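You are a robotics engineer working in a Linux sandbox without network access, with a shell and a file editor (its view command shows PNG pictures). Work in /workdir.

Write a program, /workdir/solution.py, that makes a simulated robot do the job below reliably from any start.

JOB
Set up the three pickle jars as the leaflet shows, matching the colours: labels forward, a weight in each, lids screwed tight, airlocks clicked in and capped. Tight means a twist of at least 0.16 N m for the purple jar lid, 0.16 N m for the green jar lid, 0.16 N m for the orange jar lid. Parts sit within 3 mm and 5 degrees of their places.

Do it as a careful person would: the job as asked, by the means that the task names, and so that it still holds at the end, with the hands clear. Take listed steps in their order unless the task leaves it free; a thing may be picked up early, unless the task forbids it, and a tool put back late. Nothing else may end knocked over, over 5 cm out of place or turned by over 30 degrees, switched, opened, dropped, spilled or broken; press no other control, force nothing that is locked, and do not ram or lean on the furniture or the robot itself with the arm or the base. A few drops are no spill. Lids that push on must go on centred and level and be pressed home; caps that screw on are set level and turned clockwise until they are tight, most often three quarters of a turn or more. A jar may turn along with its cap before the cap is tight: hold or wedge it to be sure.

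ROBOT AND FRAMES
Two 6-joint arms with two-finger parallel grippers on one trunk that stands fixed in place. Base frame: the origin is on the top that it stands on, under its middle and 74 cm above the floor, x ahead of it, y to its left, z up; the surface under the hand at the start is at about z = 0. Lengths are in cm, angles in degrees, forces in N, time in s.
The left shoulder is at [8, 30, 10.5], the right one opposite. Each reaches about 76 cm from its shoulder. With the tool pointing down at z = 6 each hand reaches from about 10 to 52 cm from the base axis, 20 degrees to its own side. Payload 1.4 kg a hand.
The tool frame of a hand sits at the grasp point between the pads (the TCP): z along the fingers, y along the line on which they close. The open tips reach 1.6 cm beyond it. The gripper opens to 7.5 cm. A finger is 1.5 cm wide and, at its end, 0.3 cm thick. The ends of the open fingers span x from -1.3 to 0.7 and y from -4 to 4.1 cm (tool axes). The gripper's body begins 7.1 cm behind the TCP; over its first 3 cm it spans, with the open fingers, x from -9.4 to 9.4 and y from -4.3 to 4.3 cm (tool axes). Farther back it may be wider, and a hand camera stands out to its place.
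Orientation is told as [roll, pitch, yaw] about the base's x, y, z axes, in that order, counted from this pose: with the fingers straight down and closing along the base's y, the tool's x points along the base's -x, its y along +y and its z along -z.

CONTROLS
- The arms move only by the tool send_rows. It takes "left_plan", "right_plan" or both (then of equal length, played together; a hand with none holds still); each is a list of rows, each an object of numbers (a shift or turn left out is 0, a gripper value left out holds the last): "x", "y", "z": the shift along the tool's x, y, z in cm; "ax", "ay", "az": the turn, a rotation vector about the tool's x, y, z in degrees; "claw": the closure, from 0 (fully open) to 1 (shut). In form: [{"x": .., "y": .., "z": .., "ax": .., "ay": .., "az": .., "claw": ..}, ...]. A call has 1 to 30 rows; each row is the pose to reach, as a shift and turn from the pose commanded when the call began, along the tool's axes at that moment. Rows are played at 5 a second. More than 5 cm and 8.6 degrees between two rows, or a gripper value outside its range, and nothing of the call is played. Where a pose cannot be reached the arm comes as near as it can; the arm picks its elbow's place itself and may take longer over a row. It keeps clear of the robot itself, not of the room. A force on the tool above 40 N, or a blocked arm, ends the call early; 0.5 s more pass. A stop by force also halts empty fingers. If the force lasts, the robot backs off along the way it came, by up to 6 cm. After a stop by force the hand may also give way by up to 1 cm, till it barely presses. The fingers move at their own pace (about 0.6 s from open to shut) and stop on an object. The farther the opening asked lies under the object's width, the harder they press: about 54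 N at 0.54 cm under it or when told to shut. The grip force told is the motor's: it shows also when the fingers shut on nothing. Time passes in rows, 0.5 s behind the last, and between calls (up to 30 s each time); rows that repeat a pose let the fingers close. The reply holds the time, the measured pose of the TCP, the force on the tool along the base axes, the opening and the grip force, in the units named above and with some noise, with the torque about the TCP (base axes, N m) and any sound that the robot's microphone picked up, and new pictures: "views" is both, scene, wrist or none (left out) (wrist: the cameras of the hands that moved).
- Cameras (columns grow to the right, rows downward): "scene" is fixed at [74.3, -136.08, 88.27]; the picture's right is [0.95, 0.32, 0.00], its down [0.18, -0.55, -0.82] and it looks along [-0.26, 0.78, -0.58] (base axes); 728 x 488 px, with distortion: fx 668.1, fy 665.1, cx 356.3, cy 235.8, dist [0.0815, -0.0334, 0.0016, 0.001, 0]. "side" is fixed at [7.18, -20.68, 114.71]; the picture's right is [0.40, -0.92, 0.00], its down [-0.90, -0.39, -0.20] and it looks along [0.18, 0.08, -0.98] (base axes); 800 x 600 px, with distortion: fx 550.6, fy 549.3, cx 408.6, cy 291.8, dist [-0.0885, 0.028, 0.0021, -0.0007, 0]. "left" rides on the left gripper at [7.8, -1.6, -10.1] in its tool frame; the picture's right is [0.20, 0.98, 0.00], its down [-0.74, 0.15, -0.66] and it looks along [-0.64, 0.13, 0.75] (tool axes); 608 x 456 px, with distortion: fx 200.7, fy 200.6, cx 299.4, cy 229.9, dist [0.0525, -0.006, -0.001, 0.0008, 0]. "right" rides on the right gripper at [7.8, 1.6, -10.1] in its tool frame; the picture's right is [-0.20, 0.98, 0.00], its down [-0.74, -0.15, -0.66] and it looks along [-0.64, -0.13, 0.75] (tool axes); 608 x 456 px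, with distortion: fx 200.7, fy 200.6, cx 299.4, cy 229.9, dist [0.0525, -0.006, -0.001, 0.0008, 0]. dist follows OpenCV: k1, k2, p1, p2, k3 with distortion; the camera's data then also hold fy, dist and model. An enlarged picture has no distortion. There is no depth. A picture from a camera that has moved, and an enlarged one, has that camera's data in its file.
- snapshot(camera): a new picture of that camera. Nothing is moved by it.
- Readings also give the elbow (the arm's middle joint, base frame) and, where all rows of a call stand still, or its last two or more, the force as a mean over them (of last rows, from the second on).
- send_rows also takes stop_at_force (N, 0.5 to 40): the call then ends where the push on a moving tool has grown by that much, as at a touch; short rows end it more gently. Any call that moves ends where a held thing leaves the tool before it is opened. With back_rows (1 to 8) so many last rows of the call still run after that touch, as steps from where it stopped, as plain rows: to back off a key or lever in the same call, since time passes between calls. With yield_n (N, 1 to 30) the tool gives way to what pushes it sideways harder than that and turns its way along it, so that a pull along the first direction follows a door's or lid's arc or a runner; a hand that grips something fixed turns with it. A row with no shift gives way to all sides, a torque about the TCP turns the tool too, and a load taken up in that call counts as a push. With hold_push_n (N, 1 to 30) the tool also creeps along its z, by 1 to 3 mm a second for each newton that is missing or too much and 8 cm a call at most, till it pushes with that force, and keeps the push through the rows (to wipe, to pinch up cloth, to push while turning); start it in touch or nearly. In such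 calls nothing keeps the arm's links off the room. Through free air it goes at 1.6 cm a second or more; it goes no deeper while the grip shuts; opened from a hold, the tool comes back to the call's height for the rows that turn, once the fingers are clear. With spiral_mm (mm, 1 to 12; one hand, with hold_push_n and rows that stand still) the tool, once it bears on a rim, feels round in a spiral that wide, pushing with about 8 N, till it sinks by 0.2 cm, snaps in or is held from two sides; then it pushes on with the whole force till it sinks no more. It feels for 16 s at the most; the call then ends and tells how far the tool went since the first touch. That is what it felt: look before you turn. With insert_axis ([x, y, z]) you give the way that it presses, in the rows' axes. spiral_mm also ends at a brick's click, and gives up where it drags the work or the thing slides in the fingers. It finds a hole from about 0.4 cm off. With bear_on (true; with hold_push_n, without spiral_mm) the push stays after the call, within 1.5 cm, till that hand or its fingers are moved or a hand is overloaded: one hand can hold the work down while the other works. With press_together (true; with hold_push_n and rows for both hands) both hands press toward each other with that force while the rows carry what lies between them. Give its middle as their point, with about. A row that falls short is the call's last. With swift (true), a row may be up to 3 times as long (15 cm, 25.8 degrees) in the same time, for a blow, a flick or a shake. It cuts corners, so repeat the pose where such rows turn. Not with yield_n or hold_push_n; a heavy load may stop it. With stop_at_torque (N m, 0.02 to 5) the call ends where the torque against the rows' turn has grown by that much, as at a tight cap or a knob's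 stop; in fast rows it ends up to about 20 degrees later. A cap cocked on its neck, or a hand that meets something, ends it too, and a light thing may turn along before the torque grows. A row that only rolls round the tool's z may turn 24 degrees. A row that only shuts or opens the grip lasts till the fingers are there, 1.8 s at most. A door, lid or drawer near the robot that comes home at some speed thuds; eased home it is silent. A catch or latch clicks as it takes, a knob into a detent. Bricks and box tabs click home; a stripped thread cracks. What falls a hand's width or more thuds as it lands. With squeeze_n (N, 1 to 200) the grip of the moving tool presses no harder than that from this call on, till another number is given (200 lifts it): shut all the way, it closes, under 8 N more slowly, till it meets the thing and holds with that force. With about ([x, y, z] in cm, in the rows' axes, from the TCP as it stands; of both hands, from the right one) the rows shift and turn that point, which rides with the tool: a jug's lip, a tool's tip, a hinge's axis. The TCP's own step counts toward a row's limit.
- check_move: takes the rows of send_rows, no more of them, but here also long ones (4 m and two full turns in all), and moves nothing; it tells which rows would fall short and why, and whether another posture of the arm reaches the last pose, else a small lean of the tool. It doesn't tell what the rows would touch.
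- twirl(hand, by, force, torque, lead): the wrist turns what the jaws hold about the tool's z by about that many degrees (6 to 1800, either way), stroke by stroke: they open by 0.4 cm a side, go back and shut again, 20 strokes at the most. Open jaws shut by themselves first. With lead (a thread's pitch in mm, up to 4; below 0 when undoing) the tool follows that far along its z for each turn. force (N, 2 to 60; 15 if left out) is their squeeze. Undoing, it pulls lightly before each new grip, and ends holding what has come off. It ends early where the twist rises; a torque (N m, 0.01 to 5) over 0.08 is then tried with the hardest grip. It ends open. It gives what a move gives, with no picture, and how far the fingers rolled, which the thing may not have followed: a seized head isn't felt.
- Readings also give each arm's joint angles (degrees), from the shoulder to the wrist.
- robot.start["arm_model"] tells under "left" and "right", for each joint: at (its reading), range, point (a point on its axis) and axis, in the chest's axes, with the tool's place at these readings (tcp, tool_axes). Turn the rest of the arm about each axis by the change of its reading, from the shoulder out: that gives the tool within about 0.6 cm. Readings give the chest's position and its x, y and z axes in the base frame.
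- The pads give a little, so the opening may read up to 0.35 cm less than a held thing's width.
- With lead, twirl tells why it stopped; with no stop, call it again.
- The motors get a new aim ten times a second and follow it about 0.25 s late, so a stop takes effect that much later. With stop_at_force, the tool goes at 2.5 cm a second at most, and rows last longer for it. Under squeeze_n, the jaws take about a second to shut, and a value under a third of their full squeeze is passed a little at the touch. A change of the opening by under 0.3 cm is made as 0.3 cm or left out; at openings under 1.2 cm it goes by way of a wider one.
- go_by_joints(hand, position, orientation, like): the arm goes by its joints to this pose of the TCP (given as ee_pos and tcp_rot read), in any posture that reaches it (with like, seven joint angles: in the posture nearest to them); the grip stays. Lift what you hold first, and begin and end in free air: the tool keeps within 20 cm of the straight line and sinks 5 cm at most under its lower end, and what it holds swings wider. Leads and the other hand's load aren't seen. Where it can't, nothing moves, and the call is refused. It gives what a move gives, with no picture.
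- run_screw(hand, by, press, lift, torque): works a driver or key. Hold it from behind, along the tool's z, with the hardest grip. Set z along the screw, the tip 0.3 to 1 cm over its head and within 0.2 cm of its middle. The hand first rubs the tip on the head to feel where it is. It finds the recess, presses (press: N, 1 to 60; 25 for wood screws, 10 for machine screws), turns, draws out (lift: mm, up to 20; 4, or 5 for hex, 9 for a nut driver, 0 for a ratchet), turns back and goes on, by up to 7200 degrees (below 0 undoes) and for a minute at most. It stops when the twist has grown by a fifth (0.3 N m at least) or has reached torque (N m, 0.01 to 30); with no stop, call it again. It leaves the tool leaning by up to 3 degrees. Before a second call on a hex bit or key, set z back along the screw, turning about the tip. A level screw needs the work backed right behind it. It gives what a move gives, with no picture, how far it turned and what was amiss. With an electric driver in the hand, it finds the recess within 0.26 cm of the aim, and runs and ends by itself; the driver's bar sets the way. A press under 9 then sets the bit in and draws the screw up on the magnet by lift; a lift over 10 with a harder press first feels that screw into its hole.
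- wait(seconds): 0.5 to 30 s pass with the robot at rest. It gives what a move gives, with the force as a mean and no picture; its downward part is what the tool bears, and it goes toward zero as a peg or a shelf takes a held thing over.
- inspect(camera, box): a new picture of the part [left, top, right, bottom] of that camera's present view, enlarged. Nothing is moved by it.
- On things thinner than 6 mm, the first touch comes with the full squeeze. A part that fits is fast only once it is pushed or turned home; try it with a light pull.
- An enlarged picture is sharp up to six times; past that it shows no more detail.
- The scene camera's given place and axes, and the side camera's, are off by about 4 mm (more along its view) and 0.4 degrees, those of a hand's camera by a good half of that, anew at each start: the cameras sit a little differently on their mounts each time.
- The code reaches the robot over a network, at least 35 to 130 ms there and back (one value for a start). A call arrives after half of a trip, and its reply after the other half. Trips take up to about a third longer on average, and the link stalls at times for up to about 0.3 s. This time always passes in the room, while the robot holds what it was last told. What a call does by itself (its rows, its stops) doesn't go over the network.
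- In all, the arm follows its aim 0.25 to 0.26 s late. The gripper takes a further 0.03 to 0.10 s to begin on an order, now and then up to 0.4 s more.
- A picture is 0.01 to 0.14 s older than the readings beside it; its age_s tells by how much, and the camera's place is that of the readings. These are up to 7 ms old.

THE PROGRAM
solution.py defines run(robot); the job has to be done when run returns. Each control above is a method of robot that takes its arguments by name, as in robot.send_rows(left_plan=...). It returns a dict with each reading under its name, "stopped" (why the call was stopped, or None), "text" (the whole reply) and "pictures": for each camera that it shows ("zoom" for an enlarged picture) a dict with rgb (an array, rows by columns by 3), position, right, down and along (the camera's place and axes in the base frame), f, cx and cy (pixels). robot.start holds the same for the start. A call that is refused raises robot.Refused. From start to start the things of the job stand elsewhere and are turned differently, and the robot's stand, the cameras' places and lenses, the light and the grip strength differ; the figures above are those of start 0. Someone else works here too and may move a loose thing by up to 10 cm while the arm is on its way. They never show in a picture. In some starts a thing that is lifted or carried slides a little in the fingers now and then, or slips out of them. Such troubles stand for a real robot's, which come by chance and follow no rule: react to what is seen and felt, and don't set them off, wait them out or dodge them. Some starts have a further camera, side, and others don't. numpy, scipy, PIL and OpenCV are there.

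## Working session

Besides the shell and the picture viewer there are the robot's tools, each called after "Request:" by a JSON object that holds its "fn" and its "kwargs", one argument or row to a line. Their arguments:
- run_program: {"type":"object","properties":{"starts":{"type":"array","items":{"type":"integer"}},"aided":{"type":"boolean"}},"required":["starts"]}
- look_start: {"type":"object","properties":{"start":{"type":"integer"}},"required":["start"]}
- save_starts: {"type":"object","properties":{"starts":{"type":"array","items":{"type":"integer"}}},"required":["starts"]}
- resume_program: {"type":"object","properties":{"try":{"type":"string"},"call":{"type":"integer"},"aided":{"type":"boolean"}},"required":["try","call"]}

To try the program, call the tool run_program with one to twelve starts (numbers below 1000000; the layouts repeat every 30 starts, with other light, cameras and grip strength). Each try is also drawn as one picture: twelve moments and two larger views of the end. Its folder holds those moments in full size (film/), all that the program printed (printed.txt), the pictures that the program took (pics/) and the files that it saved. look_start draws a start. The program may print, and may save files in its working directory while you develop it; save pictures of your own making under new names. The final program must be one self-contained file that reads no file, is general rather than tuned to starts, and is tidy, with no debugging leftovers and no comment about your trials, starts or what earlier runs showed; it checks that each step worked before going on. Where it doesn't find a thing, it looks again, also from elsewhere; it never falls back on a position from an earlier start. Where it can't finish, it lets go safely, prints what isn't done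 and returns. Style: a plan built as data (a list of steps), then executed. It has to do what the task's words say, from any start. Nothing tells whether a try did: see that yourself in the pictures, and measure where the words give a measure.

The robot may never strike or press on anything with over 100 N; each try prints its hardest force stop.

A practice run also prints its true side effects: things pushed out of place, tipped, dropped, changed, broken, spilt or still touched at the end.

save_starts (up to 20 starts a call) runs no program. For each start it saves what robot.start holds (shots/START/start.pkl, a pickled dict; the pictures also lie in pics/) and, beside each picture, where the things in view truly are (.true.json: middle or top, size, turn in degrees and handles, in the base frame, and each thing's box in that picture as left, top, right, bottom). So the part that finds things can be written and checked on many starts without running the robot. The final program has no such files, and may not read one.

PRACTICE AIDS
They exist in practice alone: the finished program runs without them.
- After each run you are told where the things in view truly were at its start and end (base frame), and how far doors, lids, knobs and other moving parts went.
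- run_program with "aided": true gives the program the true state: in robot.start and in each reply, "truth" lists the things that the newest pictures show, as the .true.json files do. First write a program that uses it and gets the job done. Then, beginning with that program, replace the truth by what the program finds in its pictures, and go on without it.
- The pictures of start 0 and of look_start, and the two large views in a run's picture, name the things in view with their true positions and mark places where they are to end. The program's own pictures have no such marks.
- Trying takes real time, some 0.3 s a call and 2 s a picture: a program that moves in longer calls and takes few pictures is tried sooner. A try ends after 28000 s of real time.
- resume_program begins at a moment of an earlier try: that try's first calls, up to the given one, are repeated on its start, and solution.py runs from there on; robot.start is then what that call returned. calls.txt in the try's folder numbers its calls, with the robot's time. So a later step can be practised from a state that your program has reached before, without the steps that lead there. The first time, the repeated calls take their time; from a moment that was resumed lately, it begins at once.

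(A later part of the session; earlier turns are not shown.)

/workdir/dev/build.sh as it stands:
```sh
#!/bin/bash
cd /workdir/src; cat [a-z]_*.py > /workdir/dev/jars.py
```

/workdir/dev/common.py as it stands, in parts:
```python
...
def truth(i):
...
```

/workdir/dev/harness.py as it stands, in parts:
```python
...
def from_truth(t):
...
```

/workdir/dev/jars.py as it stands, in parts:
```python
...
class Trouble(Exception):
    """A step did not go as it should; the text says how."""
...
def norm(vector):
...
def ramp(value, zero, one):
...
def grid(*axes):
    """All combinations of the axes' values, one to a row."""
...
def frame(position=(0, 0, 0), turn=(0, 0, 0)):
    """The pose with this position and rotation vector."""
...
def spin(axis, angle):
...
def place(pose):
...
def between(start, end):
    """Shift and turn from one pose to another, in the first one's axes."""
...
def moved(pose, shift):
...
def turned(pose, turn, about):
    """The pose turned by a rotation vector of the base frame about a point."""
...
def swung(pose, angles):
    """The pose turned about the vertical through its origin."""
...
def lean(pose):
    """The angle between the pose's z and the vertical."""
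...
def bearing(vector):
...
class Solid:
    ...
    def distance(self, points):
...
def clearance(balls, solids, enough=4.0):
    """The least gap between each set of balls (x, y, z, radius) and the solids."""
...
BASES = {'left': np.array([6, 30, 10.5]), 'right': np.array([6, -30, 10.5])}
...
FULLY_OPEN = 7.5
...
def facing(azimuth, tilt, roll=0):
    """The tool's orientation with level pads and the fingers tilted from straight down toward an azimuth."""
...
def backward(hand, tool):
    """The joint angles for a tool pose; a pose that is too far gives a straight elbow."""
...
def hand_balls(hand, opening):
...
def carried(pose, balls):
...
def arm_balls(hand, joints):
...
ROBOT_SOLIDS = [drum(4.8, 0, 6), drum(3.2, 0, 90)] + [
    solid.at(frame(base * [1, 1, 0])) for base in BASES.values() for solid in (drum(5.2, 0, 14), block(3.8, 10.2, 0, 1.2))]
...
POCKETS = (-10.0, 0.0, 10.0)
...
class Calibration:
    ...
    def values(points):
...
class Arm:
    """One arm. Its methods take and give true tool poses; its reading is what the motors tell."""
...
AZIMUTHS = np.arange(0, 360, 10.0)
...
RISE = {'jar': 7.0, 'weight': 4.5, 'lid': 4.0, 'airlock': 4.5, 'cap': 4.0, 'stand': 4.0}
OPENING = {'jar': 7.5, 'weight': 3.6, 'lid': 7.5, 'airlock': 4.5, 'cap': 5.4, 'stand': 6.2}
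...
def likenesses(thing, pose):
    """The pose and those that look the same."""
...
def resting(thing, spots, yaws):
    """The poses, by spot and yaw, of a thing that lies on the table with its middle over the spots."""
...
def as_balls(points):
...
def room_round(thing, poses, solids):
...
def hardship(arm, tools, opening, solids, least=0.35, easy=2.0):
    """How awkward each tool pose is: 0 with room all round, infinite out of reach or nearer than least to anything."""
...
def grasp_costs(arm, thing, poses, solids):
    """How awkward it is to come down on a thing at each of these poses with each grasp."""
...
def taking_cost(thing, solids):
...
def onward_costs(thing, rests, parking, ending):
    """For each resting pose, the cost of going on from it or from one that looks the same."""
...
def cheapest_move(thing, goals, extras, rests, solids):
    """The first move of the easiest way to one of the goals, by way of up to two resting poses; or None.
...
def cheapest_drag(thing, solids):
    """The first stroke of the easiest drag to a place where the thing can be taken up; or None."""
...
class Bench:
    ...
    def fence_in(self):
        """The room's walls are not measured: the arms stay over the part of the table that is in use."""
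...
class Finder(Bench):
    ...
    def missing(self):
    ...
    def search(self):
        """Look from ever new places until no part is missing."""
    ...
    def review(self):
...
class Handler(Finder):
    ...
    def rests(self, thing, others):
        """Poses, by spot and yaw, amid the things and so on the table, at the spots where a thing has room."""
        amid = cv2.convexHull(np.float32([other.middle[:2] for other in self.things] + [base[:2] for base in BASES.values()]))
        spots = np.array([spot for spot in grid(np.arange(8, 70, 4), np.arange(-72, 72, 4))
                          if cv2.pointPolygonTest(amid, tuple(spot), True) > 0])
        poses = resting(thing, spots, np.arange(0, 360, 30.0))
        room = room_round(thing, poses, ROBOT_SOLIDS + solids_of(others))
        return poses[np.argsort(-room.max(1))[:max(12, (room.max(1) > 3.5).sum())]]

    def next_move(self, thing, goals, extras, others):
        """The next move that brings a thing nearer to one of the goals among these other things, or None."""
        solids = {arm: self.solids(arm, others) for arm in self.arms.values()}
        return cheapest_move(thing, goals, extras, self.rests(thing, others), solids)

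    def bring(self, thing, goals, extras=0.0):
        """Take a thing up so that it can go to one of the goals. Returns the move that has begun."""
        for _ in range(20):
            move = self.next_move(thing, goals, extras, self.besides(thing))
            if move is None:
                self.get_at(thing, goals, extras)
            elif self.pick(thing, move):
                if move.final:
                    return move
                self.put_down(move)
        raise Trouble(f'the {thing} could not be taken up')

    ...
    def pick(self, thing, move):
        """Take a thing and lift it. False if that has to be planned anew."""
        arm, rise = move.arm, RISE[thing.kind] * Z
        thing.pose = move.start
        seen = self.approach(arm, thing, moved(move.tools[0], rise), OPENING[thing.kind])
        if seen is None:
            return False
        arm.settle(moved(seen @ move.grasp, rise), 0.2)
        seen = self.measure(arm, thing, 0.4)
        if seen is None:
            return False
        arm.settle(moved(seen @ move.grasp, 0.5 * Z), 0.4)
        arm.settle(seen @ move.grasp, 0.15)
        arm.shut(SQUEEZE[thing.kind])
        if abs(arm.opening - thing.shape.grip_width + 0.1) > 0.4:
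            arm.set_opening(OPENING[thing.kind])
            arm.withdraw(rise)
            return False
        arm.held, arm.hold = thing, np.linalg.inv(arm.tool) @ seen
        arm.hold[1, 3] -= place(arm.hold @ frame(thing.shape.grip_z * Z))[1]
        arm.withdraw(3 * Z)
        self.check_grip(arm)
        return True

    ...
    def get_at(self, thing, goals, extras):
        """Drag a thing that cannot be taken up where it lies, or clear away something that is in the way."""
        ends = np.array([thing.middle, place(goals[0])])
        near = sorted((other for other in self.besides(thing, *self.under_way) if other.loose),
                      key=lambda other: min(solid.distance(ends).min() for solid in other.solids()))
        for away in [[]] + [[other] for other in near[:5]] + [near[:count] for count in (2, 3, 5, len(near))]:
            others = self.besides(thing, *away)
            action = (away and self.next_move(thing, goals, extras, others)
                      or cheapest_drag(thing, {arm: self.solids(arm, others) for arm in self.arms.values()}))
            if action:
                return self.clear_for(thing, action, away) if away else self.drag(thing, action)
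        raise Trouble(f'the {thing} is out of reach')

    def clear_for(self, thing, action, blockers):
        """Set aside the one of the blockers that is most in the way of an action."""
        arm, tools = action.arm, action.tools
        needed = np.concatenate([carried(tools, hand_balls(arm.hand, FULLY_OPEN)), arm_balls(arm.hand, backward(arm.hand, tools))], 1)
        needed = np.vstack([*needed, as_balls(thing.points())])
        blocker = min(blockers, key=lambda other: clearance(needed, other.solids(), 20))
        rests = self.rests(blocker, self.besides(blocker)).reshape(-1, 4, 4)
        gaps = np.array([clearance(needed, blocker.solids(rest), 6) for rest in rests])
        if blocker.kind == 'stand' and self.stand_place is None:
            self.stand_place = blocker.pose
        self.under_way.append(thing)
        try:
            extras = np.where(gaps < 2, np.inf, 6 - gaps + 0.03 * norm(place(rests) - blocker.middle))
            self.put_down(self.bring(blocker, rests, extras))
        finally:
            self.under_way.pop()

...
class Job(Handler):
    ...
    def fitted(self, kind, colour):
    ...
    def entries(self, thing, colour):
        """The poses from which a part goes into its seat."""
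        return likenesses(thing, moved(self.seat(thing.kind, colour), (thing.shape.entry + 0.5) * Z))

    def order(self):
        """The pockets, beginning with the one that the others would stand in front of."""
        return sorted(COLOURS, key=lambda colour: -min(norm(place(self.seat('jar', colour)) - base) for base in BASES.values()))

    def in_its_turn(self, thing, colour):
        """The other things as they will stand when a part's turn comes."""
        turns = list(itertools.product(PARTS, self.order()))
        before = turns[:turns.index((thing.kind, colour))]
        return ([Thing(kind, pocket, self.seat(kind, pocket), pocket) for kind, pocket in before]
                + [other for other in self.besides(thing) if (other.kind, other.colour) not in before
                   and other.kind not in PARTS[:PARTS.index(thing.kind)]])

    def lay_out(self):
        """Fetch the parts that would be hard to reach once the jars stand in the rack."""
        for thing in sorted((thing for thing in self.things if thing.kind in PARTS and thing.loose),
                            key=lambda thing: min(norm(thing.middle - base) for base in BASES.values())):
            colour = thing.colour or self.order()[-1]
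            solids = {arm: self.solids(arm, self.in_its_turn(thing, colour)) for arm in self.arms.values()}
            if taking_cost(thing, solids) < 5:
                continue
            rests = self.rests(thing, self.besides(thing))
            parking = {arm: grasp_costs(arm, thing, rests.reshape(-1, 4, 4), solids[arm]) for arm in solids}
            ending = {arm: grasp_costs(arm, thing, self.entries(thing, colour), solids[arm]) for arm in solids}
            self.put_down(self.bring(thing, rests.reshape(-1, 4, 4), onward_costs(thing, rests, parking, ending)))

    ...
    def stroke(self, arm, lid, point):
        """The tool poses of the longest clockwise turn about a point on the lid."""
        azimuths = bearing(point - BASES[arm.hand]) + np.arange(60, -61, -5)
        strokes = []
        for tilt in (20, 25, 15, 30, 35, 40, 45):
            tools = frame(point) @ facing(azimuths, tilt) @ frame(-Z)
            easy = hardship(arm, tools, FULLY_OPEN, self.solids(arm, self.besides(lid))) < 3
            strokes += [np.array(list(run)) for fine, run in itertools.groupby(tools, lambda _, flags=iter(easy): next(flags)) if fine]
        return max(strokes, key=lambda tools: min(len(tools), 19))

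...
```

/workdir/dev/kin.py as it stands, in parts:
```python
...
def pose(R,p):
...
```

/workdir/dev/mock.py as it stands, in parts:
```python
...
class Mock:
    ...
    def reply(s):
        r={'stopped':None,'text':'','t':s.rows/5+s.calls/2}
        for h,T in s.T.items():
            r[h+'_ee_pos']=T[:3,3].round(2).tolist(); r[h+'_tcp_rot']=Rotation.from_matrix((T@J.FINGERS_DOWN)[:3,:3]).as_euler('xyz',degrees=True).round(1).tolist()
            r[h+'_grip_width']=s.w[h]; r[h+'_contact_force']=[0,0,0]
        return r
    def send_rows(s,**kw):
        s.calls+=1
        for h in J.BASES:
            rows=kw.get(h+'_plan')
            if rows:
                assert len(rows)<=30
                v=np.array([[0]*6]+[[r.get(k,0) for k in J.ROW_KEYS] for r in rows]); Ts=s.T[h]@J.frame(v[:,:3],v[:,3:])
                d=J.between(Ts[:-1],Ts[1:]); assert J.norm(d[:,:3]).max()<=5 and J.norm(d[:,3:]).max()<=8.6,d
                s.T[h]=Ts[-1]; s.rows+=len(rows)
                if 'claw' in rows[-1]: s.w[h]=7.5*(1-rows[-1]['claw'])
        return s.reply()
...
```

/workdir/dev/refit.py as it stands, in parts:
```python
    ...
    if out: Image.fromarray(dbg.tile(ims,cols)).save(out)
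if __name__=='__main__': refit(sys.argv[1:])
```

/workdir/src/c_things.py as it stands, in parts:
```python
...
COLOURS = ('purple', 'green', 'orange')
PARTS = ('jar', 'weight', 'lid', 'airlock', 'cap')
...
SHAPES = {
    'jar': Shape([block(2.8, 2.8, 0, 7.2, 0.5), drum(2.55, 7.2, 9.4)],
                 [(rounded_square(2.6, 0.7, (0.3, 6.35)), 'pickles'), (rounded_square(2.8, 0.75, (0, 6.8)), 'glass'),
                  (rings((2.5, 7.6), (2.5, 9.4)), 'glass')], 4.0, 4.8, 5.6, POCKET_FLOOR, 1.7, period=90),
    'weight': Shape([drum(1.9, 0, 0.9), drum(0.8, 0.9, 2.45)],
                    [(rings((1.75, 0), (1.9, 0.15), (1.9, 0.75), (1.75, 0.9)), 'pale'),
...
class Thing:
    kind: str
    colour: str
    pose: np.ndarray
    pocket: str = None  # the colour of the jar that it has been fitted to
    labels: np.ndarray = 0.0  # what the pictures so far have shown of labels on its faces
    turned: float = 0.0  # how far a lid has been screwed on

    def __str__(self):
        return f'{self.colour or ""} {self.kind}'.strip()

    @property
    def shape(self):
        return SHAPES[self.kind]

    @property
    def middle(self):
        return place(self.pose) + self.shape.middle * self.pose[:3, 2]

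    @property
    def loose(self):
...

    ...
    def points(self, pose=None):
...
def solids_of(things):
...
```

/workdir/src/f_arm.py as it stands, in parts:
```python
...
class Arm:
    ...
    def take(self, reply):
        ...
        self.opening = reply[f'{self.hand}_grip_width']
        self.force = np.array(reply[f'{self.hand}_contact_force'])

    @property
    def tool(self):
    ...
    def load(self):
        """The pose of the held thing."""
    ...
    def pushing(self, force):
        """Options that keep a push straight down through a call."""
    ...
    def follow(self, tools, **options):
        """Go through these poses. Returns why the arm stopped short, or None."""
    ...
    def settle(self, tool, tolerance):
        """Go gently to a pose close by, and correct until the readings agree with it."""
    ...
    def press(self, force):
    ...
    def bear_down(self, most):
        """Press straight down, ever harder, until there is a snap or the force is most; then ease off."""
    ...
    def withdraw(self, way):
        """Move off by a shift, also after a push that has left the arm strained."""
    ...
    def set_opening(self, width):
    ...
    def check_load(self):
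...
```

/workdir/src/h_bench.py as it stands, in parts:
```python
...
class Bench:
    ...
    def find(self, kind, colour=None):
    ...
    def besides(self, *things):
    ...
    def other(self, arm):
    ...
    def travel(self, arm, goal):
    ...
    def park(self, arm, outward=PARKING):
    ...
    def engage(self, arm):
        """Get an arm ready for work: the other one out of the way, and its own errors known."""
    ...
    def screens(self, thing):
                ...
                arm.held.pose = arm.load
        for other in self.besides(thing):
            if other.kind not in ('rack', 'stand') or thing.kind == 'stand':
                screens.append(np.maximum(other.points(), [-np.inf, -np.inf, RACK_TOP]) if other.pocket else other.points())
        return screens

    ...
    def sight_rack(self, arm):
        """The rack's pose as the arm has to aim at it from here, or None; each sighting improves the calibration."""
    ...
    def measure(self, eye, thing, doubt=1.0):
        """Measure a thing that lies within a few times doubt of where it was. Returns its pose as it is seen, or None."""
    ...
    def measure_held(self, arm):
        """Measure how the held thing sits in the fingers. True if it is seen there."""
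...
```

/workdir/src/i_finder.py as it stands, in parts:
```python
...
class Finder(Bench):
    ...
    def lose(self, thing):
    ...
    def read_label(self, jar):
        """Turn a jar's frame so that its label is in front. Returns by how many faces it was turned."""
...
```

```bash
cd /workdir; cat > src/j_handling.py <<'EOF'
# ---------------------------------------------------------------- taking things up and bringing them somewhere

SQUEEZE = {'jar': 50, 'weight': 40, 'lid': 40, 'airlock': 40, 'cap': 20, 'stand': 40}


class Handler(Finder):
    def __init__(self, robot):
        super().__init__(robot)
        self.under_way = []  # things for which others are being cleared away
        self.stand_place = None  # where the stand stood, if it has been moved

    def among(self, things):
        """For each arm, the solids that it has to keep clear of among these things."""
        return {arm: self.solids(arm, things) for arm in self.arms.values()}

    def rests(self, thing, others):
        """Poses, by spot and yaw, amid the things and so on the table, at the spots where a thing has room."""
        amid = cv2.convexHull(np.float32([other.middle[:2] for other in self.things] + [base[:2] for base in BASES.values()]))
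        spots = np.array([spot for spot in grid(np.arange(8, 70, 4), np.arange(-72, 72, 4))
                          if cv2.pointPolygonTest(amid, tuple(spot), True) > 0])
        poses = resting(thing, spots, np.arange(0, 360, 30.0))
        room = room_round(thing, poses, ROBOT_SOLIDS + solids_of(others))
        return poses[np.argsort(-room.max(1))[:max(12, (room.max(1) > 3.5).sum())]]

    def next_move(self, thing, goals, extras, others):
        """The next move that brings a thing nearer to one of the goals among these other things, or None."""
        return cheapest_move(thing, goals, extras, self.rests(thing, others), self.among(others))

    def bring(self, thing, goals, extras=0.0):
        """Take a thing up so that it can go to one of the goals. Returns the move that has begun."""
        for _ in range(24):
            self.review(thing)
            if thing.kind == 'jar':
                self.read_label(thing)
            move = self.next_move(thing, goals, extras, self.besides(thing))
            if move is None:
                self.get_at(thing, goals, extras)
            elif self.pick(thing, move):
                if move.final:
                    return move
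                self.put_down(move.arm, move.end[None])
        raise Trouble(f'the {thing} could not be taken up')

    def shift(self, thing, goals, extras=0.0):
        """Put a thing on the table at one of the goals."""
        move = self.bring(thing, goals, extras)
        self.put_down(move.arm, move.end[None])

    def approach(self, arm, thing, hover, opening):
        """Go to a pose over a thing and measure it. Returns its pose, or None if it lies otherwise than planned."""
        self.engage(arm)
        arm.set_opening(opening)
        self.travel(arm, hover)
        return self.sight(arm, thing, 1.0)

    def sight(self, arm, thing, doubt):
        """The pose of a thing under the hand, or None if it lies otherwise than was thought."""
        before = thing.pose @ frame(thing.shape.middle * Z)
        seen = self.measure(arm, thing, doubt)
        if seen is None:
            self.let_downs.append(thing)
            arm.shunned.append(arm.tool)
            self.lose(thing)
        change = between(before, thing.pose @ frame(thing.shape.middle * Z))
        if norm(change[:3]) < 1.0 and norm(change[3:]) < 6:
            return seen
        thing.labels = 0.5 * thing.labels
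        return None

    def pick(self, thing, move):
        """Take a thing and lift it. False if that has to be planned anew."""
        arm, rise = move.arm, RISE[thing.kind] * Z
        thing.pose = move.start
        seen = self.approach(arm, thing, moved(move.tools[0], rise), OPENING[thing.kind])
        if seen is None:
            return False
        arm.settle(moved(seen @ move.grasp, rise), 0.2)
        seen = self.sight(arm, thing, 0.5)
        if seen is None:
            return False
        arm.shunned.append(move.tools[0])
        arm.settle(moved(seen @ move.grasp, 0.5 * Z), 0.4)
        arm.settle(seen @ move.grasp, 0.15)
        if not arm.grip(thing, SQUEEZE[thing.kind]):
            raise Trouble(f'the fingers did not close on the {thing}')
        arm.shunned.pop()
        arm.held, arm.hold = thing, np.linalg.inv(arm.tool) @ seen
        arm.hold[1, 3] -= place(arm.hold @ frame(thing.shape.grip_z * Z))[1]
        arm.withdraw(3 * Z)
        self.measure_held(arm)
        return True

    def easiest(self, arm, ends, extras=0.0):
        """Of these poses, the one to which the arm best brings its load as that sits in the fingers."""
        tools, solids, opening = ends @ np.linalg.inv(arm.hold), self.solids(arm), OPENING[arm.held.kind]
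        costs = extras + hardship(arm, tools, opening, solids, 0.1) + 0.3 * hardship(arm, moved(tools, 3 * Z), opening, solids, 0.1)
        if not np.isfinite(costs.min()):
            raise Trouble(f'the {arm.held} sits too askew in the fingers')
        return ends[costs.argmin()]

    def carry(self, arm, ends, height, extras=0.0):
        """Bring the load to a height over the easiest of these poses, which is returned."""
        end = self.easiest(arm, ends, extras)
        self.travel(arm, moved(end @ np.linalg.inv(arm.hold), height * Z))
        self.measure_held(arm)
        return self.easiest(arm, end[None])

    def lower(self, arm, pose, height, tolerance):
        """Bring the load to a height over a pose close by."""
        arm.settle(moved(pose @ np.linalg.inv(arm.hold), height * Z), tolerance)

    def let_go(self, arm):
        arm.check_load()
        thing = arm.held
        thing.pose, arm.held = arm.load, None
        arm.set_opening(min(OPENING[thing.kind], thing.shape.grip_width + (0.6 if thing.kind == 'weight' else 1.6)))
        arm.withdraw(RISE[thing.kind] * Z)

    def put_down(self, arm, ends, extras=0.0):
        thing, end = arm.held, self.carry(arm, ends, 3, extras)
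        self.lower(arm, end, 0.4, 0.25)
        arm.press(2)
        self.let_go(arm)
        thing.pose = end
        self.sight(arm, thing, 1.0)

    def set_aside(self, arm):
        """Put the load down at a free spot close by."""
        thing = arm.held
        rests = self.rests(thing, self.besides(thing)).reshape(-1, 4, 4)
        if thing.kind == 'airlock':
            rests = np.concatenate([rests @ spin(Z, roll) for roll in (0, 180)])
        room = room_round(thing, rests, self.solids(arm))
        self.put_down(arm, rests, np.where(room < 0.5, np.inf, 3 * ramp(room, 3.5, 0) + 0.03 * norm(place(rests) - place(arm.tool))))

    def recover(self):
        """After trouble, get both hands empty and clear of things."""
        for arm in self.arms.values():
            arm.take(self.robot.wait(seconds=0.5))
            if arm.has_lost_load:
                self.things.remove(arm.held)
                arm.held = None
            if arm.gripping and not arm.held:
                arm.set_opening(arm.opening + 1.6)
            self.rise(arm)
            if arm.held:
                self.measure_held(arm)
                self.set_aside(arm)

    def get_at(self, thing, goals, extras):
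        """Drag a thing that cannot be taken up where it lies, or clear away something that is in the way."""
        ends = np.array([thing.middle, place(goals[0])])
        near = sorted((other for other in self.besides(thing, *self.under_way) if other.loose),
                      key=lambda other: min(solid.distance(ends).min() for solid in other.solids()))
        for away in [[]] + [[other] for other in near[:5]] + [near[:count] for count in (2, 3, 5, len(near))]:
            others = self.besides(thing, *away)
            action = away and self.next_move(thing, goals, extras, others) or cheapest_drag(thing, self.among(others))
            if action:
                return self.clear_for(thing, action, away) if away else self.drag(thing, action)
        raise Trouble(f'the {thing} is out of reach')

    def clear_for(self, thing, action, blockers):
        """Set aside the one of the blockers that is most in the way of an action."""
        arm, tools = action.arm, action.tools
        needed = np.concatenate([carried(tools, hand_balls(arm.hand, FULLY_OPEN)), arm_balls(arm.hand, backward(arm.hand, tools))], 1)
        needed = np.vstack([*needed, as_balls(thing.points())])
        blocker = min(blockers, key=lambda other: clearance(needed, other.solids(), 20))
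        rests = self.rests(blocker, self.besides(blocker)).reshape(-1, 4, 4)
        gaps = np.array([clearance(needed, blocker.solids(rest), 6) for rest in rests])
        if blocker.kind == 'stand' and self.stand_place is None:
            self.stand_place = blocker.pose
        self.under_way.append(thing)
        try:
            self.shift(blocker, rests, np.where(gaps < 2, np.inf, 6 - gaps + 0.03 * norm(place(rests) - blocker.middle)))
        finally:
            self.under_way.pop()

    def drag(self, thing, drag):
        arm = drag.arm
        seen = self.approach(arm, thing, drag.tools[1], 0)
        if seen is None:
            return
        hook = moved(drag.hook, thing.middle * [1, 1, 0] + (place(seen) - place(thing.pose)))
        arm.settle(moved(hook, 0.6 * Z), 0.3)
        arm.press(2)
        arm.move(moved(arm.tool, drag.pull), 0.3, **arm.pushing(2))
        arm.withdraw(4 * Z)
        thing.pose = moved(thing.pose, drag.gain)
        self.sight(arm, thing, 1.5)


EOF
cat > src/k_job.py <<'EOF'
# ---------------------------------------------------------------- the job

# How each part is set on its seat: how high over it the hand stops, the push that follows, and how high it then rests.
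SETTING = {'jar': (0.5, 3, 0), 'weight': (0.4, 1.5, 0), 'lid': (1.1, 3, 0.8), 'airlock': (0.25, 0, 0.15), 'cap': (0.15, 3, 0)}
TWIST = 0.3  # N m; well over the 0.16 that count as tight
THREAD = 700  # about how far a lid turns from resting on its thread to tight
ATTEMPTS = 8


class Job(Handler):
    def entries(self, thing, colour):
        """The poses from which a part goes into its seat."""
        return likenesses(thing, moved(self.seat(thing.kind, colour), (thing.shape.entry + 0.5) * Z))

    def order(self):
        """The pockets, beginning with the one that the others would stand in front of."""
        return sorted(COLOURS, key=lambda colour: -min(norm(place(self.seat('jar', colour)) - base) for base in BASES.values()))

    def in_its_turn(self, thing, colour):
        """The other things as they will stand when a part's turn comes."""
        turns = list(itertools.product(PARTS, self.order()))
        before = turns[:turns.index((thing.kind, colour))]
        return ([Thing(kind, pocket, self.seat(kind, pocket), pocket) for kind, pocket in before]
                + [other for other in self.besides(thing) if (other.kind, other.colour) not in before
                   and other.kind not in PARTS[:PARTS.index(thing.kind)]])

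    def lay_out(self):
        """Fetch the parts that would be hard to reach once the jars stand in the rack."""
        for thing in sorted((thing for thing in self.things if thing.kind in PARTS and thing.loose),
                            key=lambda thing: min(norm(thing.middle - base) for base in BASES.values())):
            colour = thing.colour or self.order()[-1]
            solids = self.among(self.in_its_turn(thing, colour))
            if taking_cost(thing, solids) < 5:
                continue
            rests = self.rests(thing, self.besides(thing))
            parking = {arm: grasp_costs(arm, thing, rests.reshape(-1, 4, 4), solids[arm]) for arm in solids}
            ending = {arm: grasp_costs(arm, thing, self.entries(thing, colour), solids[arm]) for arm in solids}
            self.shift(thing, rests.reshape(-1, 4, 4), onward_costs(thing, rests, parking, ending))

    def aim(self, arm, kind, colour):
        """A seat as the arm has to aim at it from here."""
        rack = self.sight_rack(arm)
        seat = self.seat(kind, colour) if rack is None else rack @ frame([self.pockets[colour], 0, SHAPES[kind].seat])
        if kind in ('airlock', 'cap'):
            lid = self.measure(arm, self.fitted('lid', colour), 0.4)
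            if lid is not None:
                seat[:3, 3] = place(lid) + (SHAPES[kind].seat - SHAPES['lid'].seat) * Z
        return seat

    def put_in(self, kind, colour):
        """Set a part on its seat, unless it is there."""
        if self.fitted(kind, colour):
            return
        parts = [thing for thing in self.find(kind) if thing.loose and thing.colour in (None, colour)]
        thing = min(parts, key=lambda thing: taking_cost(thing, self.among(self.besides(thing))))
        arm = self.bring(thing, self.entries(thing, colour)).arm
        entry = self.carry(arm, self.entries(thing, colour), 1.5)
        for tolerance in (0.15, 0.06):
            seat = self.aim(arm, kind, colour)
            seat = swung(seat, bearing(entry[:3, 0]) - bearing(self.seat(kind, colour)[:3, 0]))
            self.lower(arm, seat, thing.shape.entry + 0.6, tolerance)
            self.measure_held(arm)
        height, push, rest = SETTING[kind]
        self.lower(arm, seat, thing.shape.entry + 0.6, 0.08)
        snaps = arm.snaps
        self.lower(arm, seat, height, 0.2)
        if push:
            arm.press(push)
        self.let_go(arm)
        thing.pose, thing.pocket, thing.clicked = moved(self.seat(kind, colour), rest * Z), colour, arm.snaps > snaps
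        self.confirm(arm, thing, moved(seat, rest * Z))

    def confirm(self, arm, thing, expected):
        """Check that a part that has been let go stands at its place."""
        seen = self.measure(arm, thing, 0.5)
        if seen is None:
            self.lose(thing)
        off = place(seen) - place(expected)
        if norm(off[:2]) > 0.45 or abs(off[2]) > 0.6 or lean(seen) > 7:
            thing.pose, thing.pocket = seen, None
            raise Trouble(f'the {thing} does not sit right')

    def seat_jar(self, colour):
        self.put_in('jar', colour)
        jar = self.fitted('jar', colour)
        jar.labels = 0.3 * jar.labels / max(np.abs(jar.labels).max(), 1)
        if self.read_label(jar):
            jar.pocket = None
            raise Trouble(f'the label of the {jar} is not in front')

    def reach_over(self, thing, choices, extras, opening):
        """Go over a fitted part with the easiest of some tool poses. Returns the arm, that pose, and where the part is seen."""
        solids = self.among(self.besides(thing))
        costs = {arm: extras + hardship(arm, choices, opening, solids[arm]) + 3 * (not arm.calibrated) for arm in solids}
        arm = min(costs, key=lambda arm: costs[arm].min())
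        if not np.isfinite(costs[arm].min()):
            raise Trouble(f'the {thing} is out of reach')
        tool = choices[costs[arm].argmin()]
        self.engage(arm)
        arm.set_opening(opening)
        self.travel(arm, moved(tool, 3 * Z))
        seen = self.measure(arm, thing, 0.5)
        if seen is None:
            arm.shunned.append(tool)
            self.lose(thing)
        return arm, tool, seen

    def stroke(self, arm, lid, point):
        """The tool poses of the longest clockwise turn about a point on the lid."""
        azimuths = bearing(point - BASES[arm.hand]) + np.arange(60, -61, -5)
        strokes = []
        for tilt in (20, 25, 15, 30, 35, 40, 45):
            tools = frame(point) @ facing(azimuths, tilt) @ frame(-Z)
            easy = hardship(arm, tools, FULLY_OPEN, self.solids(arm, self.besides(lid))) < 3
            strokes += [tools[list(run)] for fine, run in itertools.groupby(range(len(tools)), easy.__getitem__) if fine]
        longest = max(strokes, key=lambda tools: min(len(tools), 19), default=())
        if len(longest) < 5:
            raise Trouble(f'there is no room to turn the {lid}')
        return longest

    def screw_lid(self, colour):
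        """Turn the lid stroke by stroke until it resists twice at the start of a stroke."""
        self.put_in('lid', colour)
        lid = self.fitted('lid', colour)
        azimuths, tilts = grid(AZIMUTHS, (20, 30, 40)).T
        grip = lid.shape.grip_z * Z
        arm, _, seen = self.reach_over(lid, frame(place(lid.pose) + grip) @ facing(azimuths, tilts) @ frame(-Z), tilts / 20, FULLY_OPEN)
        point, first, stops = place(seen) + grip, lid.turned, 0
        tools = self.stroke(arm, lid, point)
        self.travel(arm, moved(tools[0], 3 * Z))
        while stops < 2:
            if lid.turned > first + 2 * THREAD:
                raise Trouble(f'the {lid} does not get tight')
            sunk = SETTING['lid'][2] * (min(lid.turned, THREAD) - min(first, THREAD)) / THREAD
            arm.settle(moved(tools[0], -sunk * Z), 0.15)
            if not arm.grip(lid, 30):
                raise Trouble(f'the fingers did not close on the {lid}')
            start = arm.tool
            turns = turned(start, np.outer(-5 * np.arange(1, len(tools)), Z), point)
            stopped = arm.follow(turns, stop_at_torque=TWIST, **arm.pushing(3))
            angle = norm(between(start, arm.tool)[3:])
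            lid.turned += angle
            stops = stops + 1 if stopped and angle < 20 else 0
            arm.set_opening(7.2)
            if stops < 2:
                arm.follow(np.array([*turns[:int(angle / 5)][::-1], start]))
        arm.withdraw(RISE['lid'] * Z)
        lid.pose = self.seat('lid', colour)
        self.confirm(arm, lid, self.aim(arm, 'lid', colour))

    def click_airlock(self, colour):
        """Set the airlock into its grommet, take it anew from above and press it home."""
        self.put_in('airlock', colour)
        airlock = self.fitted('airlock', colour)
        if airlock.clicked:
            return
        azimuths, tilts = grid(AZIMUTHS, (10, 20, 30, 40)).T
        choices = frame(place(airlock.pose) + 5.6 * Z) @ facing(azimuths, tilts) @ frame(-Z)
        arm, tool, seen = self.reach_over(airlock, choices, np.abs(tilts - 15) / 15, OPENING['airlock'])
        arm.settle(moved(tool, place(seen @ frame(5.6 * Z)) - place(airlock.pose) - 5.6 * Z), 0.1)
        if not arm.grip(airlock, 200):
            raise Trouble(f'the fingers did not close on the {airlock}')
        snaps = arm.snaps
        arm.bear_down(32)
        airlock.clicked = arm.snaps > snaps
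        arm.set_opening(OPENING['airlock'])
        arm.withdraw(3 * Z)
        if not airlock.clicked:
            raise Trouble(f'the {airlock} has not clicked')
        airlock.pose = self.seat('airlock', colour)

    def put_stand_back(self):
        if self.stand_place is not None:
            stand, = self.find('stand')
            self.shift(stand, swung(self.stand_place, np.zeros(1)))

    def clear_hands(self):
        for arm in self.arms.values():
            self.park(arm)

    def plan(self):
        """The steps of the job, each as what it is to do and a call that does it."""
        per_jar = [('stand the {} jar in its pocket, label forward', self.seat_jar),
                   ('put a weight in the {} jar', functools.partial(self.put_in, 'weight')),
                   ('screw the {} lid on', self.screw_lid),
                   ('click the {} airlock in', self.click_airlock),
                   ('cap the {} airlock', functools.partial(self.put_in, 'cap'))]
        return [('bring the parts within reach', self.lay_out),
                *((text.format(colour), functools.partial(action, colour)) for text, action in per_jar for colour in self.order()),
                ('put the airlock stand back', self.put_stand_back),
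                ('take the hands away', self.clear_hands)]

    def attempt(self, action):
        """Do a step, anew after any trouble. Returns the last trouble if it stays undone."""
        trouble = None
        for _ in range(ATTEMPTS):
            try:
                if trouble:
                    self.recover()
                if self.pockets and (trouble or self.missing()):
                    self.search()
                return action()
            except (Trouble, self.robot.Refused) as error:
                trouble = error
        return trouble

    def execute(self, steps):
        """Do the steps in their order. True if all are done."""
        for index, (_, action) in enumerate(steps):
            trouble = self.attempt(action)
            if trouble:
                self.give_up()
                print(f'Stopped, because {trouble}. Not done:', *(text for text, _ in steps[index:]), sep='\n- ')
                return False
        return True

    def give_up(self):
        for action in (self.recover, self.clear_hands):
            with contextlib.suppress(Trouble, self.robot.Refused):
                action()


def run(robot):
    job = Job(robot)
    if job.execute([('find the rack; so the jars are not set up', job.survey)]) and job.execute(job.plan()):
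        print('The three jars are set up.')
EOF
python - <<'EOF'
import re
p='/workdir/src/c_things.py'; s=open(p).read()
s=s.replace("    turned: float = 0.0  # how far a lid has been screwed on\n","    turned: float = 0.0  # how far a lid has been screwed on\n    clicked: bool = False\n")
open(p,'w').write(s)
p='/workdir/src/f_arm.py'; s=open(p).read()
s=s.replace("        self.force = np.array(reply[f'{self.hand}_contact_force'])\n","        self.force = np.array(reply[f'{self.hand}_contact_force'])\n        self.gripping = reply[f'{self.hand}_finger_force'] > 3\n")
open(p,'w').write(s)
p='/workdir/src/h_bench.py'; s=open(p).read()
s=s.replace("""        for other in self.besides(thing):
            if other.kind not in ('rack', 'stand') or thing.kind == 'stand':
""","""        for other in self.besides(thing):
            below = thing.pocket and other.pocket == thing.pocket and other.shape.seat < thing.shape.seat
            if not below and (other.kind not in ('rack', 'stand') or thing.kind == 'stand'):
""")
open(p,'w').write(s)
for f in 'ghi':
    import glob
    p=glob.glob(f'/workdir/src/{f}_*.py')[0]; s=open(p).read().rstrip('\n')+'\n\n\n'; open(p,'w').write(s)
EOF
dev/build.sh; python -c "import sys; sys.path.insert(0,'dev'); import jars"; python -m pyflakes dev/jars.py 2>&1 | head; python -c "
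import pickle; d=pickle.load(open('/workdir/dev/big.pkl','rb')); print(type(d), d[0] if 0 in d else list(d)[:3])"
```

```text
python3.13: No module named pyflakesTraceback (most recent call last):
  File "<string>", line 2, in <module>
    import pickle; d=pickle.load(open('/workdir/dev/big.pkl','rb')); print(type(d), d[0] if 0 in d else list(d)[:3])
                     ~~~~~~~~~~~^^^^^^^^^^^^^^^^^^^^^^^^^^^^^^^^^^^
ModuleNotFoundError: No module named 'jars'
```

```bash
cd /workdir/dev; python - <<'EOF'
import sys; sys.path.insert(0,'/workdir/dev')
import pickle, jars as J, numpy as np, common
np.set_printoptions(precision=1,suppress=True,linewidth=200)
d=pickle.load(open('/workdir/dev/big.pkl','rb'))
print(type(d), len(d))
k=list(d)[0] if isinstance(d,dict) else 0
print(k, {a:(type(b), b if not isinstance(b,J.Fit) else b.pose[:3,3]) for a,b in (d[k].items() if isinstance(d[k],dict) else enumerate(d[k]))})
print(common.truth(1)[:3]); print(set(t['name'] for t in common.truth(1)))
EOF
```

```text
<class 'list'> 40
0 {'scene': (<class 'jars.Fit'>, array([ 39.1, -23.4,  -0. ])), ('scene', 'stand'): (<class 'jars.Fit'>, array([ 64.6, -40.8,  -0. ])), ('scene', 'leaflet'): (<class 'jars.Fit'>, array([65.8, -5.2,  0. ])), 'side': (<class 'jars.Fit'>, array([ 40.8, -23.6,  -0. ])), ('side', 'stand'): (<class 'jars.Fit'>, array([ 66.2, -41.3,  -0. ])), ('side', 'leaflet'): (<class 'jars.Fit'>, array([67.7, -5.8,  0.1]))}
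[{'name': 'jar of cabbage', 'centre': [16.8, 5.3, 4.7], 'size': [5.6, 5.6, 9.4], 'yaw': 135.0, 'tilt': 0, 'foot_top_z': [0.0, 9.4]}, {'name': 'pickle weight', 'centre': [69.6, -25.0, 1.2], 'size': [3.8, 3.8, 2.4], 'yaw': -158.0, 'tilt': 0, 'foot_top_z': [0.0, 2.5]}, {'name': 'airlock cap', 'centre': [27.3, -21.3, 0.8], 'size': [3.8, 3.8, 1.6], 'yaw': -135.0, 'tilt': 0, 'foot_top_z': [0.0, 1.6]}]
{'green jar lid', 'jar of cabbage', 'pickle weight', 'jar of beans', 'jar of carrots', 'purple jar lid', 'airlock cap', 'green airlock', 'purple airlock', 'orange airlock', 'airlock stand', 'orange jar lid'}
```

```bash
cd /workdir/dev; sed -i "s/J.ROW_KEYS/('x','y','z','ax','ay','az')/; s/r\[h+'_contact_force'\]=\[0,0,0\]/r[h+'_contact_force']=[0,0,0]; r[h+'_finger_force']=0/" mock.py
cat >> mock.py <<'EOF'
    def wait(s,seconds): return s.reply()
EOF
cat > mockjob.py <<'EOF'
import sys,time; sys.path.insert(0,'/workdir/dev')
from harness import *
from jars import *
import mock, common, jars
BIG=pickle.load(open('/workdir/dev/big.pkl','rb'))
def true_things(i):
    th=[]
    for j in [i]+([i+30] if i<10 else []):
      for t in common.truth(j):
        x=from_truth(t)
        if x.kind=='leaflet': continue
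        if not any(o.kind==x.kind and o.colour==x.colour and norm(o.middle-x.middle)<1 for o in th): th.append(x)
    return th
class MockJob(Job):
    def say(s,*a): print(*a,file=s.out,flush=True)
    def measure(s,arm,thing,doubt=1.0): return thing.pose
    def measure_held(s,arm): return True
    def sight_rack(s,arm): return s.calibration.rack()
    def review(s,*a): pass
    def search(s): pass
    def read_label(s,jar): return 0
    def confirm(s,*a): pass
    def pick(s,thing,move):
        s.say('   pick',thing,move.arm.hand,'cost %.1f'%move.cost,'final' if move.final else 'via',thing.middle,'->',place(move.end),'tilts',180-lean(move.tools)); s.picks+=1; s.worst=max(s.worst,move.cost)
        return super().pick(thing,move)
    def drag(s,thing,drag):
        s.say('   drag',thing,drag.arm.hand,'cost %.1f'%drag.cost,thing.middle,drag.gain); s.drags+=1
        return super().drag(thing,drag)
    def clear_for(s,thing,action,blockers):
        s.say('   clear for',thing,[str(b) for b in blockers]); s.clears+=1
        return super().clear_for(thing,action,blockers)
    def stroke(s,arm,lid,point):
        t=super().stroke(arm,lid,point); s.say('   stroke',arm.hand,len(t)*5,'tilt %.0f'%(180-lean(t[0]))); s.short=min(s.short,len(t)*5); return t
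    def attempt(s,action):
        def act():
            try: return action()
            except Trouble as e: s.say('   !!',e); s.troubles.append(str(e)); raise
        s.say(getattr(action,'func',action).__name__,getattr(action,'args',''),'calls',s.robot.calls,'cpu %.0f'%(time.process_time()-s.t0))
        return super().attempt(act)
def grip(arm,thing,squeeze): arm.set_opening(thing.shape.grip_width); return True
def bear(arm,most): arm.snaps+=1
ofollow=Arm.follow
def follow(arm,tools,**o):
    if 'stop_at_torque' in o:
        arm.k=getattr(arm,'k',0)+1
        if arm.k%4 in(3,0): return 'torque'
    return ofollow(arm,tools,**o)
Arm.grip=grip; Arm.bear_down=bear; Arm.follow=follow
def setup(i,out=sys.stdout):
    R=mock.Mock(i); B=MockJob(R); B.picks=B.drags=B.clears=B.worst=0; B.short=999; B.out=out; B.troubles=[]; B.t0=time.process_time()
    B.things=true_things(i); d=BIG[i]; cam='scene' if i in(18,24) else 'side'
    rack=d[cam].pose; leaf=max((d.get((c,'leaflet')) for c in('side','scene') if d.get((c,'leaflet'))),key=lambda f:f.quality).pose
    if i==18: rack=frame([RACK18[0],RACK18[1],0],RACK18[2]*Z); leaf=rack@frame([4,32,0])
    if (place(leaf)-place(rack))@rack[:3,1]<0: rack=rack@spin(Z,180)
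    B.calibration.state[-3:]=*place(rack)[:2],bearing(rack[:3,0]); B.things+=[Thing('rack',None,B.calibration.rack()),Thing('leaflet',None,leaf)]
    if not B.find('stand') and d.get((cam,'stand')): B.things.append(Thing('stand',None,d[cam,'stand'].pose))
    B.pockets=dict(zip(COLOURS,POCKETS)); B.fence_in(); return R,B
RACK18=None
def one(i):
    with open(f'/tmp/mock{i}.txt','w') as out:
        try:
            R,B=setup(i,out); miss=B.missing()
            for kind,colour in miss: B.things.append(Thing(kind,colour,resting(Thing(kind,colour,np.eye(4)),np.array([[20.+7*len(B.missing()),-45]]),[0])[0,0]))
            B.engage(B.arms['right'])
            with contextlib.redirect_stdout(out): ok=B.execute(B.plan())
            r=f'{i} {"ok" if ok else "FAIL"} missing {len(miss)} calls {R.calls} rows {R.rows} cpu {time.process_time()-B.t0:.0f} picks {B.picks} drags {B.drags} clears {B.clears} worst {B.worst:.1f} stroke {B.short} left {B.arms["left"].calibrated} {B.troubles[:3]}'
        except Exception as e:
            import traceback; traceback.print_exc(file=out); r=f'{i} EXC {e!r}'
    print(r,flush=True)
if __name__=='__main__':
    from multiprocessing import Pool
    ids=[int(a) for a in sys.argv[1:]] or range(30)
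    with Pool(2) as p: list(p.imap_unordered(one,ids))
EOF
grep -h 'pockets' ../runs/017_start18/printed.txt; export OMP_NUM_THREADS=1; time python mockjob.py 0 4; cat /tmp/mock0.txt
```

```text
0 ok missing 0 calls 366 rows 2794 cpu 24 picks 20 drags 9 clears 1 worst 9.7 stroke 125 left False []
4 FAIL missing 0 calls 51 rows 417 cpu 25 picks 0 drags 6 clears 0 worst 0.0 stroke 999 left False ['the purple airlock is out of reach', 'the purple airlock is out of reach', 'the purple airlock is out of reach']
lay_out  calls 9 cpu 1
   drag purple airlock right cost 8.4 [ 70.7 -60.4   1.5] [-2.33  2.34 -0.  ]
   drag purple airlock right cost 7.0 [ 68.37 -58.06   1.5 ] [-2.36  2.3  -0.  ]
   drag purple airlock right cost 5.9 [ 66.01 -55.76   1.5 ] [-2.4   2.26 -0.  ]
   drag purple airlock right cost 5.3 [ 63.6 -53.5   1.5] [-1.64 -0.44 -0.  ]
   pick purple airlock right cost 7.1 final [ 61.96 -53.94   1.5 ] -> [ 29.1  -38.33   1.48] tilts [48.28 48.  ]
   clear for orange airlock ['stand']
   pick stand right cost 4.2 final [ 66.18 -41.29   0.9 ] -> [ 52. -60.   0.] tilts [45. 45.]
   drag orange airlock right cost 10.0 [ 76.5 -48.5   1.5] [-3.18 -0.87 -0.  ]
   drag orange airlock right cost 9.0 [ 73.32 -49.37   1.5 ] [-3.2 -0.8 -0. ]
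   drag orange airlock right cost 7.7 [ 70.11 -50.17   1.5 ] [-3.22 -0.72 -0.  ]
   drag orange airlock right cost 6.2 [ 66.89 -50.88   1.5 ] [-3.24 -0.63 -0.  ]
   drag orange airlock right cost 5.1 [ 63.65 -51.52   1.5 ] [-3.25 -0.55 -0.  ]
   pick orange airlock right cost 3.8 final [ 60.4  -52.06   1.5 ] -> [ 17.1  -38.33   1.48] tilts [19.12 15.  ]
seat_jar ('orange',) calls 93 cpu 15
   pick orange jar right cost 3.7 final [ 27.1 -27.2   4. ] -> [ 47.84 -30.67   3.  ] tilts [20. 20.]
seat_jar ('green',) calls 106 cpu 15
   pick green jar right cost 3.5 final [ 15.3 -13.6   4. ] -> [ 40.77 -23.6    3.  ] tilts [20. 20.]
seat_jar ('purple',) calls 118 cpu 15
   pick purple jar right cost 3.8 final [ 8.  10.7  4. ] -> [ 33.69 -16.54   3.  ] tilts [20. 20.]
put_in ('weight', 'orange') calls 130 cpu 16
   pick weight right cost 2.8 final [ 53.6 -46.8   1. ] -> [ 47.84 -30.67  10.7 ] tilts [20. 20.]
put_in ('weight', 'green') calls 142 cpu 16
   pick weight right cost 2.9 final [ 38.  -55.8   1. ] -> [ 40.77 -23.6   10.7 ] tilts [20. 20.]
put_in ('weight', 'purple') calls 154 cpu 16
   pick weight right cost 5.3 final [ 63.5 -63.9   1. ] -> [ 33.69 -16.54  10.7 ] tilts [51. 51.]
screw_lid ('orange',) calls 167 cpu 17
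   pick orange lid right cost 2.8 final [26.4 -3.7  1.2] -> [ 47.84 -30.67  10.7 ] tilts [15. 15.]
   stroke right 125 tilt 20
screw_lid ('green',) calls 198 cpu 17
   pick green lid right cost 4.4 final [ 7.3 -6.1  1.2] -> [ 40.77 -23.6   10.7 ] tilts [30. 30.]
   stroke right 125 tilt 20
screw_lid ('purple',) calls 229 cpu 18
   pick purple lid right cost 2.6 final [39.6 -5.2  1.2] -> [ 33.69 -16.54  10.7 ] tilts [15. 15.]
   stroke right 125 tilt 20
click_airlock ('orange',) calls 260 cpu 19
   pick orange airlock right cost 2.9 final [ 20.   -40.     1.48] -> [ 47.84 -30.67  11.7 ] tilts [15. 75.]
click_airlock ('green',) calls 276 cpu 19
   pick green airlock right cost 9.7 via [ 53.1 -20.4   1.5] -> [ 14.32 -10.9    1.48] tilts [27.61 27.  ]
   pick green airlock right cost 2.9 final [16.   -8.    1.48] -> [ 40.77 -23.6   11.7 ] tilts [15. 75.]
click_airlock ('purple',) calls 302 cpu 23
   pick purple airlock right cost 3.5 final [ 32.   -40.     1.48] -> [ 33.69 -16.54  11.7 ] tilts [15. 75.]
put_in ('cap', 'orange') calls 318 cpu 23
   pick cap right cost 3.7 final [ 32.8 -49.    0.8] -> [ 47.84 -30.67  17.5 ] tilts [25. 25.]
put_in ('cap', 'green') calls 330 cpu 23
   pick cap right cost 3.4 final [ 41.7 -39.    0.8] -> [ 40.77 -23.6   17.5 ] tilts [20. 20.]
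put_in ('cap', 'purple') calls 341 cpu 24
   pick cap right cost 3.9 final [ 63.4 -26.2   0.8] -> [ 33.69 -16.54  17.5 ] tilts [30. 30.]
put_stand_back  calls 352 cpu 24
   pick stand right cost 3.5 final [ 52.  -60.    0.9] -> [ 66.18 -41.29  -0.  ] tilts [45. 45.]
clear_hands  calls 364 cpu 24grep: ../runs/017_start18/printed.txt: No such file or directory

real	0m26.906s
user	0m49.172s
sys	0m1.327s
```

```bash
cd /workdir/dev; cat /tmp/mock4.txt | head -30; ls ../runs | tail -30; grep -h 'pockets' ../runs/01[67]*/printed.txt; python - <<'EOF'
import sys; sys.path.insert(0,'/workdir/dev')
from mockjob import *
R,B=setup(4)
for t in B.things: print(t,t.middle,'%.0f'%bearing(t.pose[:3,2 if t.kind=='airlock' else 0]))
EOF
```

```text
lay_out  calls 9 cpu 1
   drag purple airlock right cost 22.4 [ 43.2 -39.6   1.5] [-3.2   0.82 -0.  ]
   drag purple airlock right cost 22.5 [ 40.   -38.78   1.5 ] [-3.2   0.82 -0.  ]
   drag purple airlock right cost 22.7 [ 36.81 -37.95   1.5 ] [-3.2   0.82 -0.  ]
   drag purple airlock right cost 11.7 [ 33.61 -37.13   1.5 ] [-3.18 -0.88 -0.  ]
   drag purple airlock right cost 9.6 [ 30.43 -38.01   1.5 ] [-3.06 -1.23 -0.  ]
   drag purple airlock right cost 23.8 [ 27.37 -39.24   1.5 ] [-3.29  0.19 -0.  ]
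   !! the purple airlock is out of reach
   !! the purple airlock is out of reach
   !! the purple airlock is out of reach
   !! the purple airlock is out of reach
   !! the purple airlock is out of reach
   !! the purple airlock is out of reach
   !! the purple airlock is out of reach
   !! the purple airlock is out of reach
Stopped, because the purple airlock is out of reach. Not done:
- bring the parts within reach
- stand the orange jar in its pocket, label forward
- stand the green jar in its pocket, label forward
- stand the purple jar in its pocket, label forward
- put a weight in the orange jar
- put a weight in the green jar
- put a weight in the purple jar
- screw the orange lid on
- screw the green lid on
- screw the purple lid on
- click the orange airlock in
- click the green airlock in
- click the purple airlock in
- cap the orange airlock
003_start0
004_start0
005_start0
005_start30
006_start0
006_start18
007_start0
008_start0
009_start0
010_start0
011_start0
012_start0
013_start0
014_start0
015_start0
016_start0
017_start0
017_start19
018_start0
019_start0
020_start0
021_start0
022_start0
023_start0
024_start0
calls 74 pockets {'purple': -10.0, 'green': 0.0, 'orange': 10.0} rack [ 41.19 -23.3  314.69] stand 1 BAD []
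calls 175 pockets {'purple': -10.0, 'green': 0.0, 'orange': 10.0} rack [ 32.57  -9.02 314.92] stand 1 BAD ['orange jar err [ 1.55 12.77 -0.04] labels [0. 0. 0. 0.] yaw err 119', 'orange airlock err [-2.07  2.08 -0.96] axis err 58']
purple jar [11.9  5.   4. ] 150
weight [ 52.5 -37.9   1. ] -120
cap [ 53.7 -13.8   0.8] 159
green jar [ 12.  -11.2   4. ] -144
weight [ 57.6 -21.5   1. ] -147
cap [ 27.4 -27.7   0.8] 49
orange jar [ 9.4 16.3  4. ] 119
weight [ 32.2 -41.9   1. ] -66
cap [ 55.5 -59.9   0.8] 8
purple lid [ 23.7 -20.7   1.2] 153
purple airlock [ 43.2 -39.6   1.5] 171
green lid [40.3 -2.   1.2] -39
green airlock [ 70.9 -33.1   1.5] 9
orange lid [26.9 11.7  1.2] 134
orange airlock [ 67.3 -51.2   1.5] 118
stand [ 62.2 -37.5   0.9] -45
rack [ 36.27 -19.7    1.2 ] -45
leaflet [62.37  4.46 13.02] -44
```

```bash
cd /workdir/dev; python - <<'EOF'
import sys; sys.path.insert(0,'/workdir/dev')
from mockjob import *
R,B=setup(4); B.engage(B.arms['right'])
th,=B.find('airlock','purple'); print(th.pose, [t for t in common.truth(4) if 'airlock' in t['name'] and 'cap' not in t['name']])
arm=B.arms['right']; sol=B.solids(arm,B.besides(th))
c=grasp_costs(arm,th,likenesses(th,th.pose),sol); print(c.min(0))
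for o in B.besides(th):
    c=grasp_costs(arm,th,likenesses(th,th.pose),B.solids(arm,B.besides(th,o))); 
    if np.isfinite(c.min()): print('without',o,o.middle,c.min())
EOF
```

```text
[[  0.     0.16  -0.99  46.51]
 [ -0.     0.99   0.16 -40.12]
 [  1.     0.     0.     1.5 ]
 [  0.     0.     0.     1.  ]] [{'name': 'purple airlock', 'centre': [43.2, -39.6, 1.5], 'size': [3.0, 3.0, 6.7], 'yaw': 171.0, 'tilt': 90, 'foot_top_z': [0.0, 3.0]}, {'name': 'green airlock', 'centre': [70.9, -33.1, 1.5], 'size': [3.0, 3.0, 6.7], 'yaw': 9.0, 'tilt': 90, 'foot_top_z': [0.0, 3.0]}, {'name': 'orange airlock', 'centre': [67.3, -51.2, 1.5], 'size': [3.0, 3.0, 6.7], 'yaw': 118.0, 'tilt': 90, 'foot_top_z': [0.0, 3.0]}, {'name': 'airlock stand', 'centre': [62.2, -37.5, 0.9], 'size': [19.0, 4.4, 1.8], 'yaw': -45.0, 'tilt': 0, 'foot_top_z': [0.0, 1.8]}]
[inf inf inf inf inf inf inf inf inf inf inf inf inf inf inf inf inf inf inf inf inf inf inf inf inf inf inf inf inf inf inf inf inf inf inf inf inf inf inf inf inf]
```

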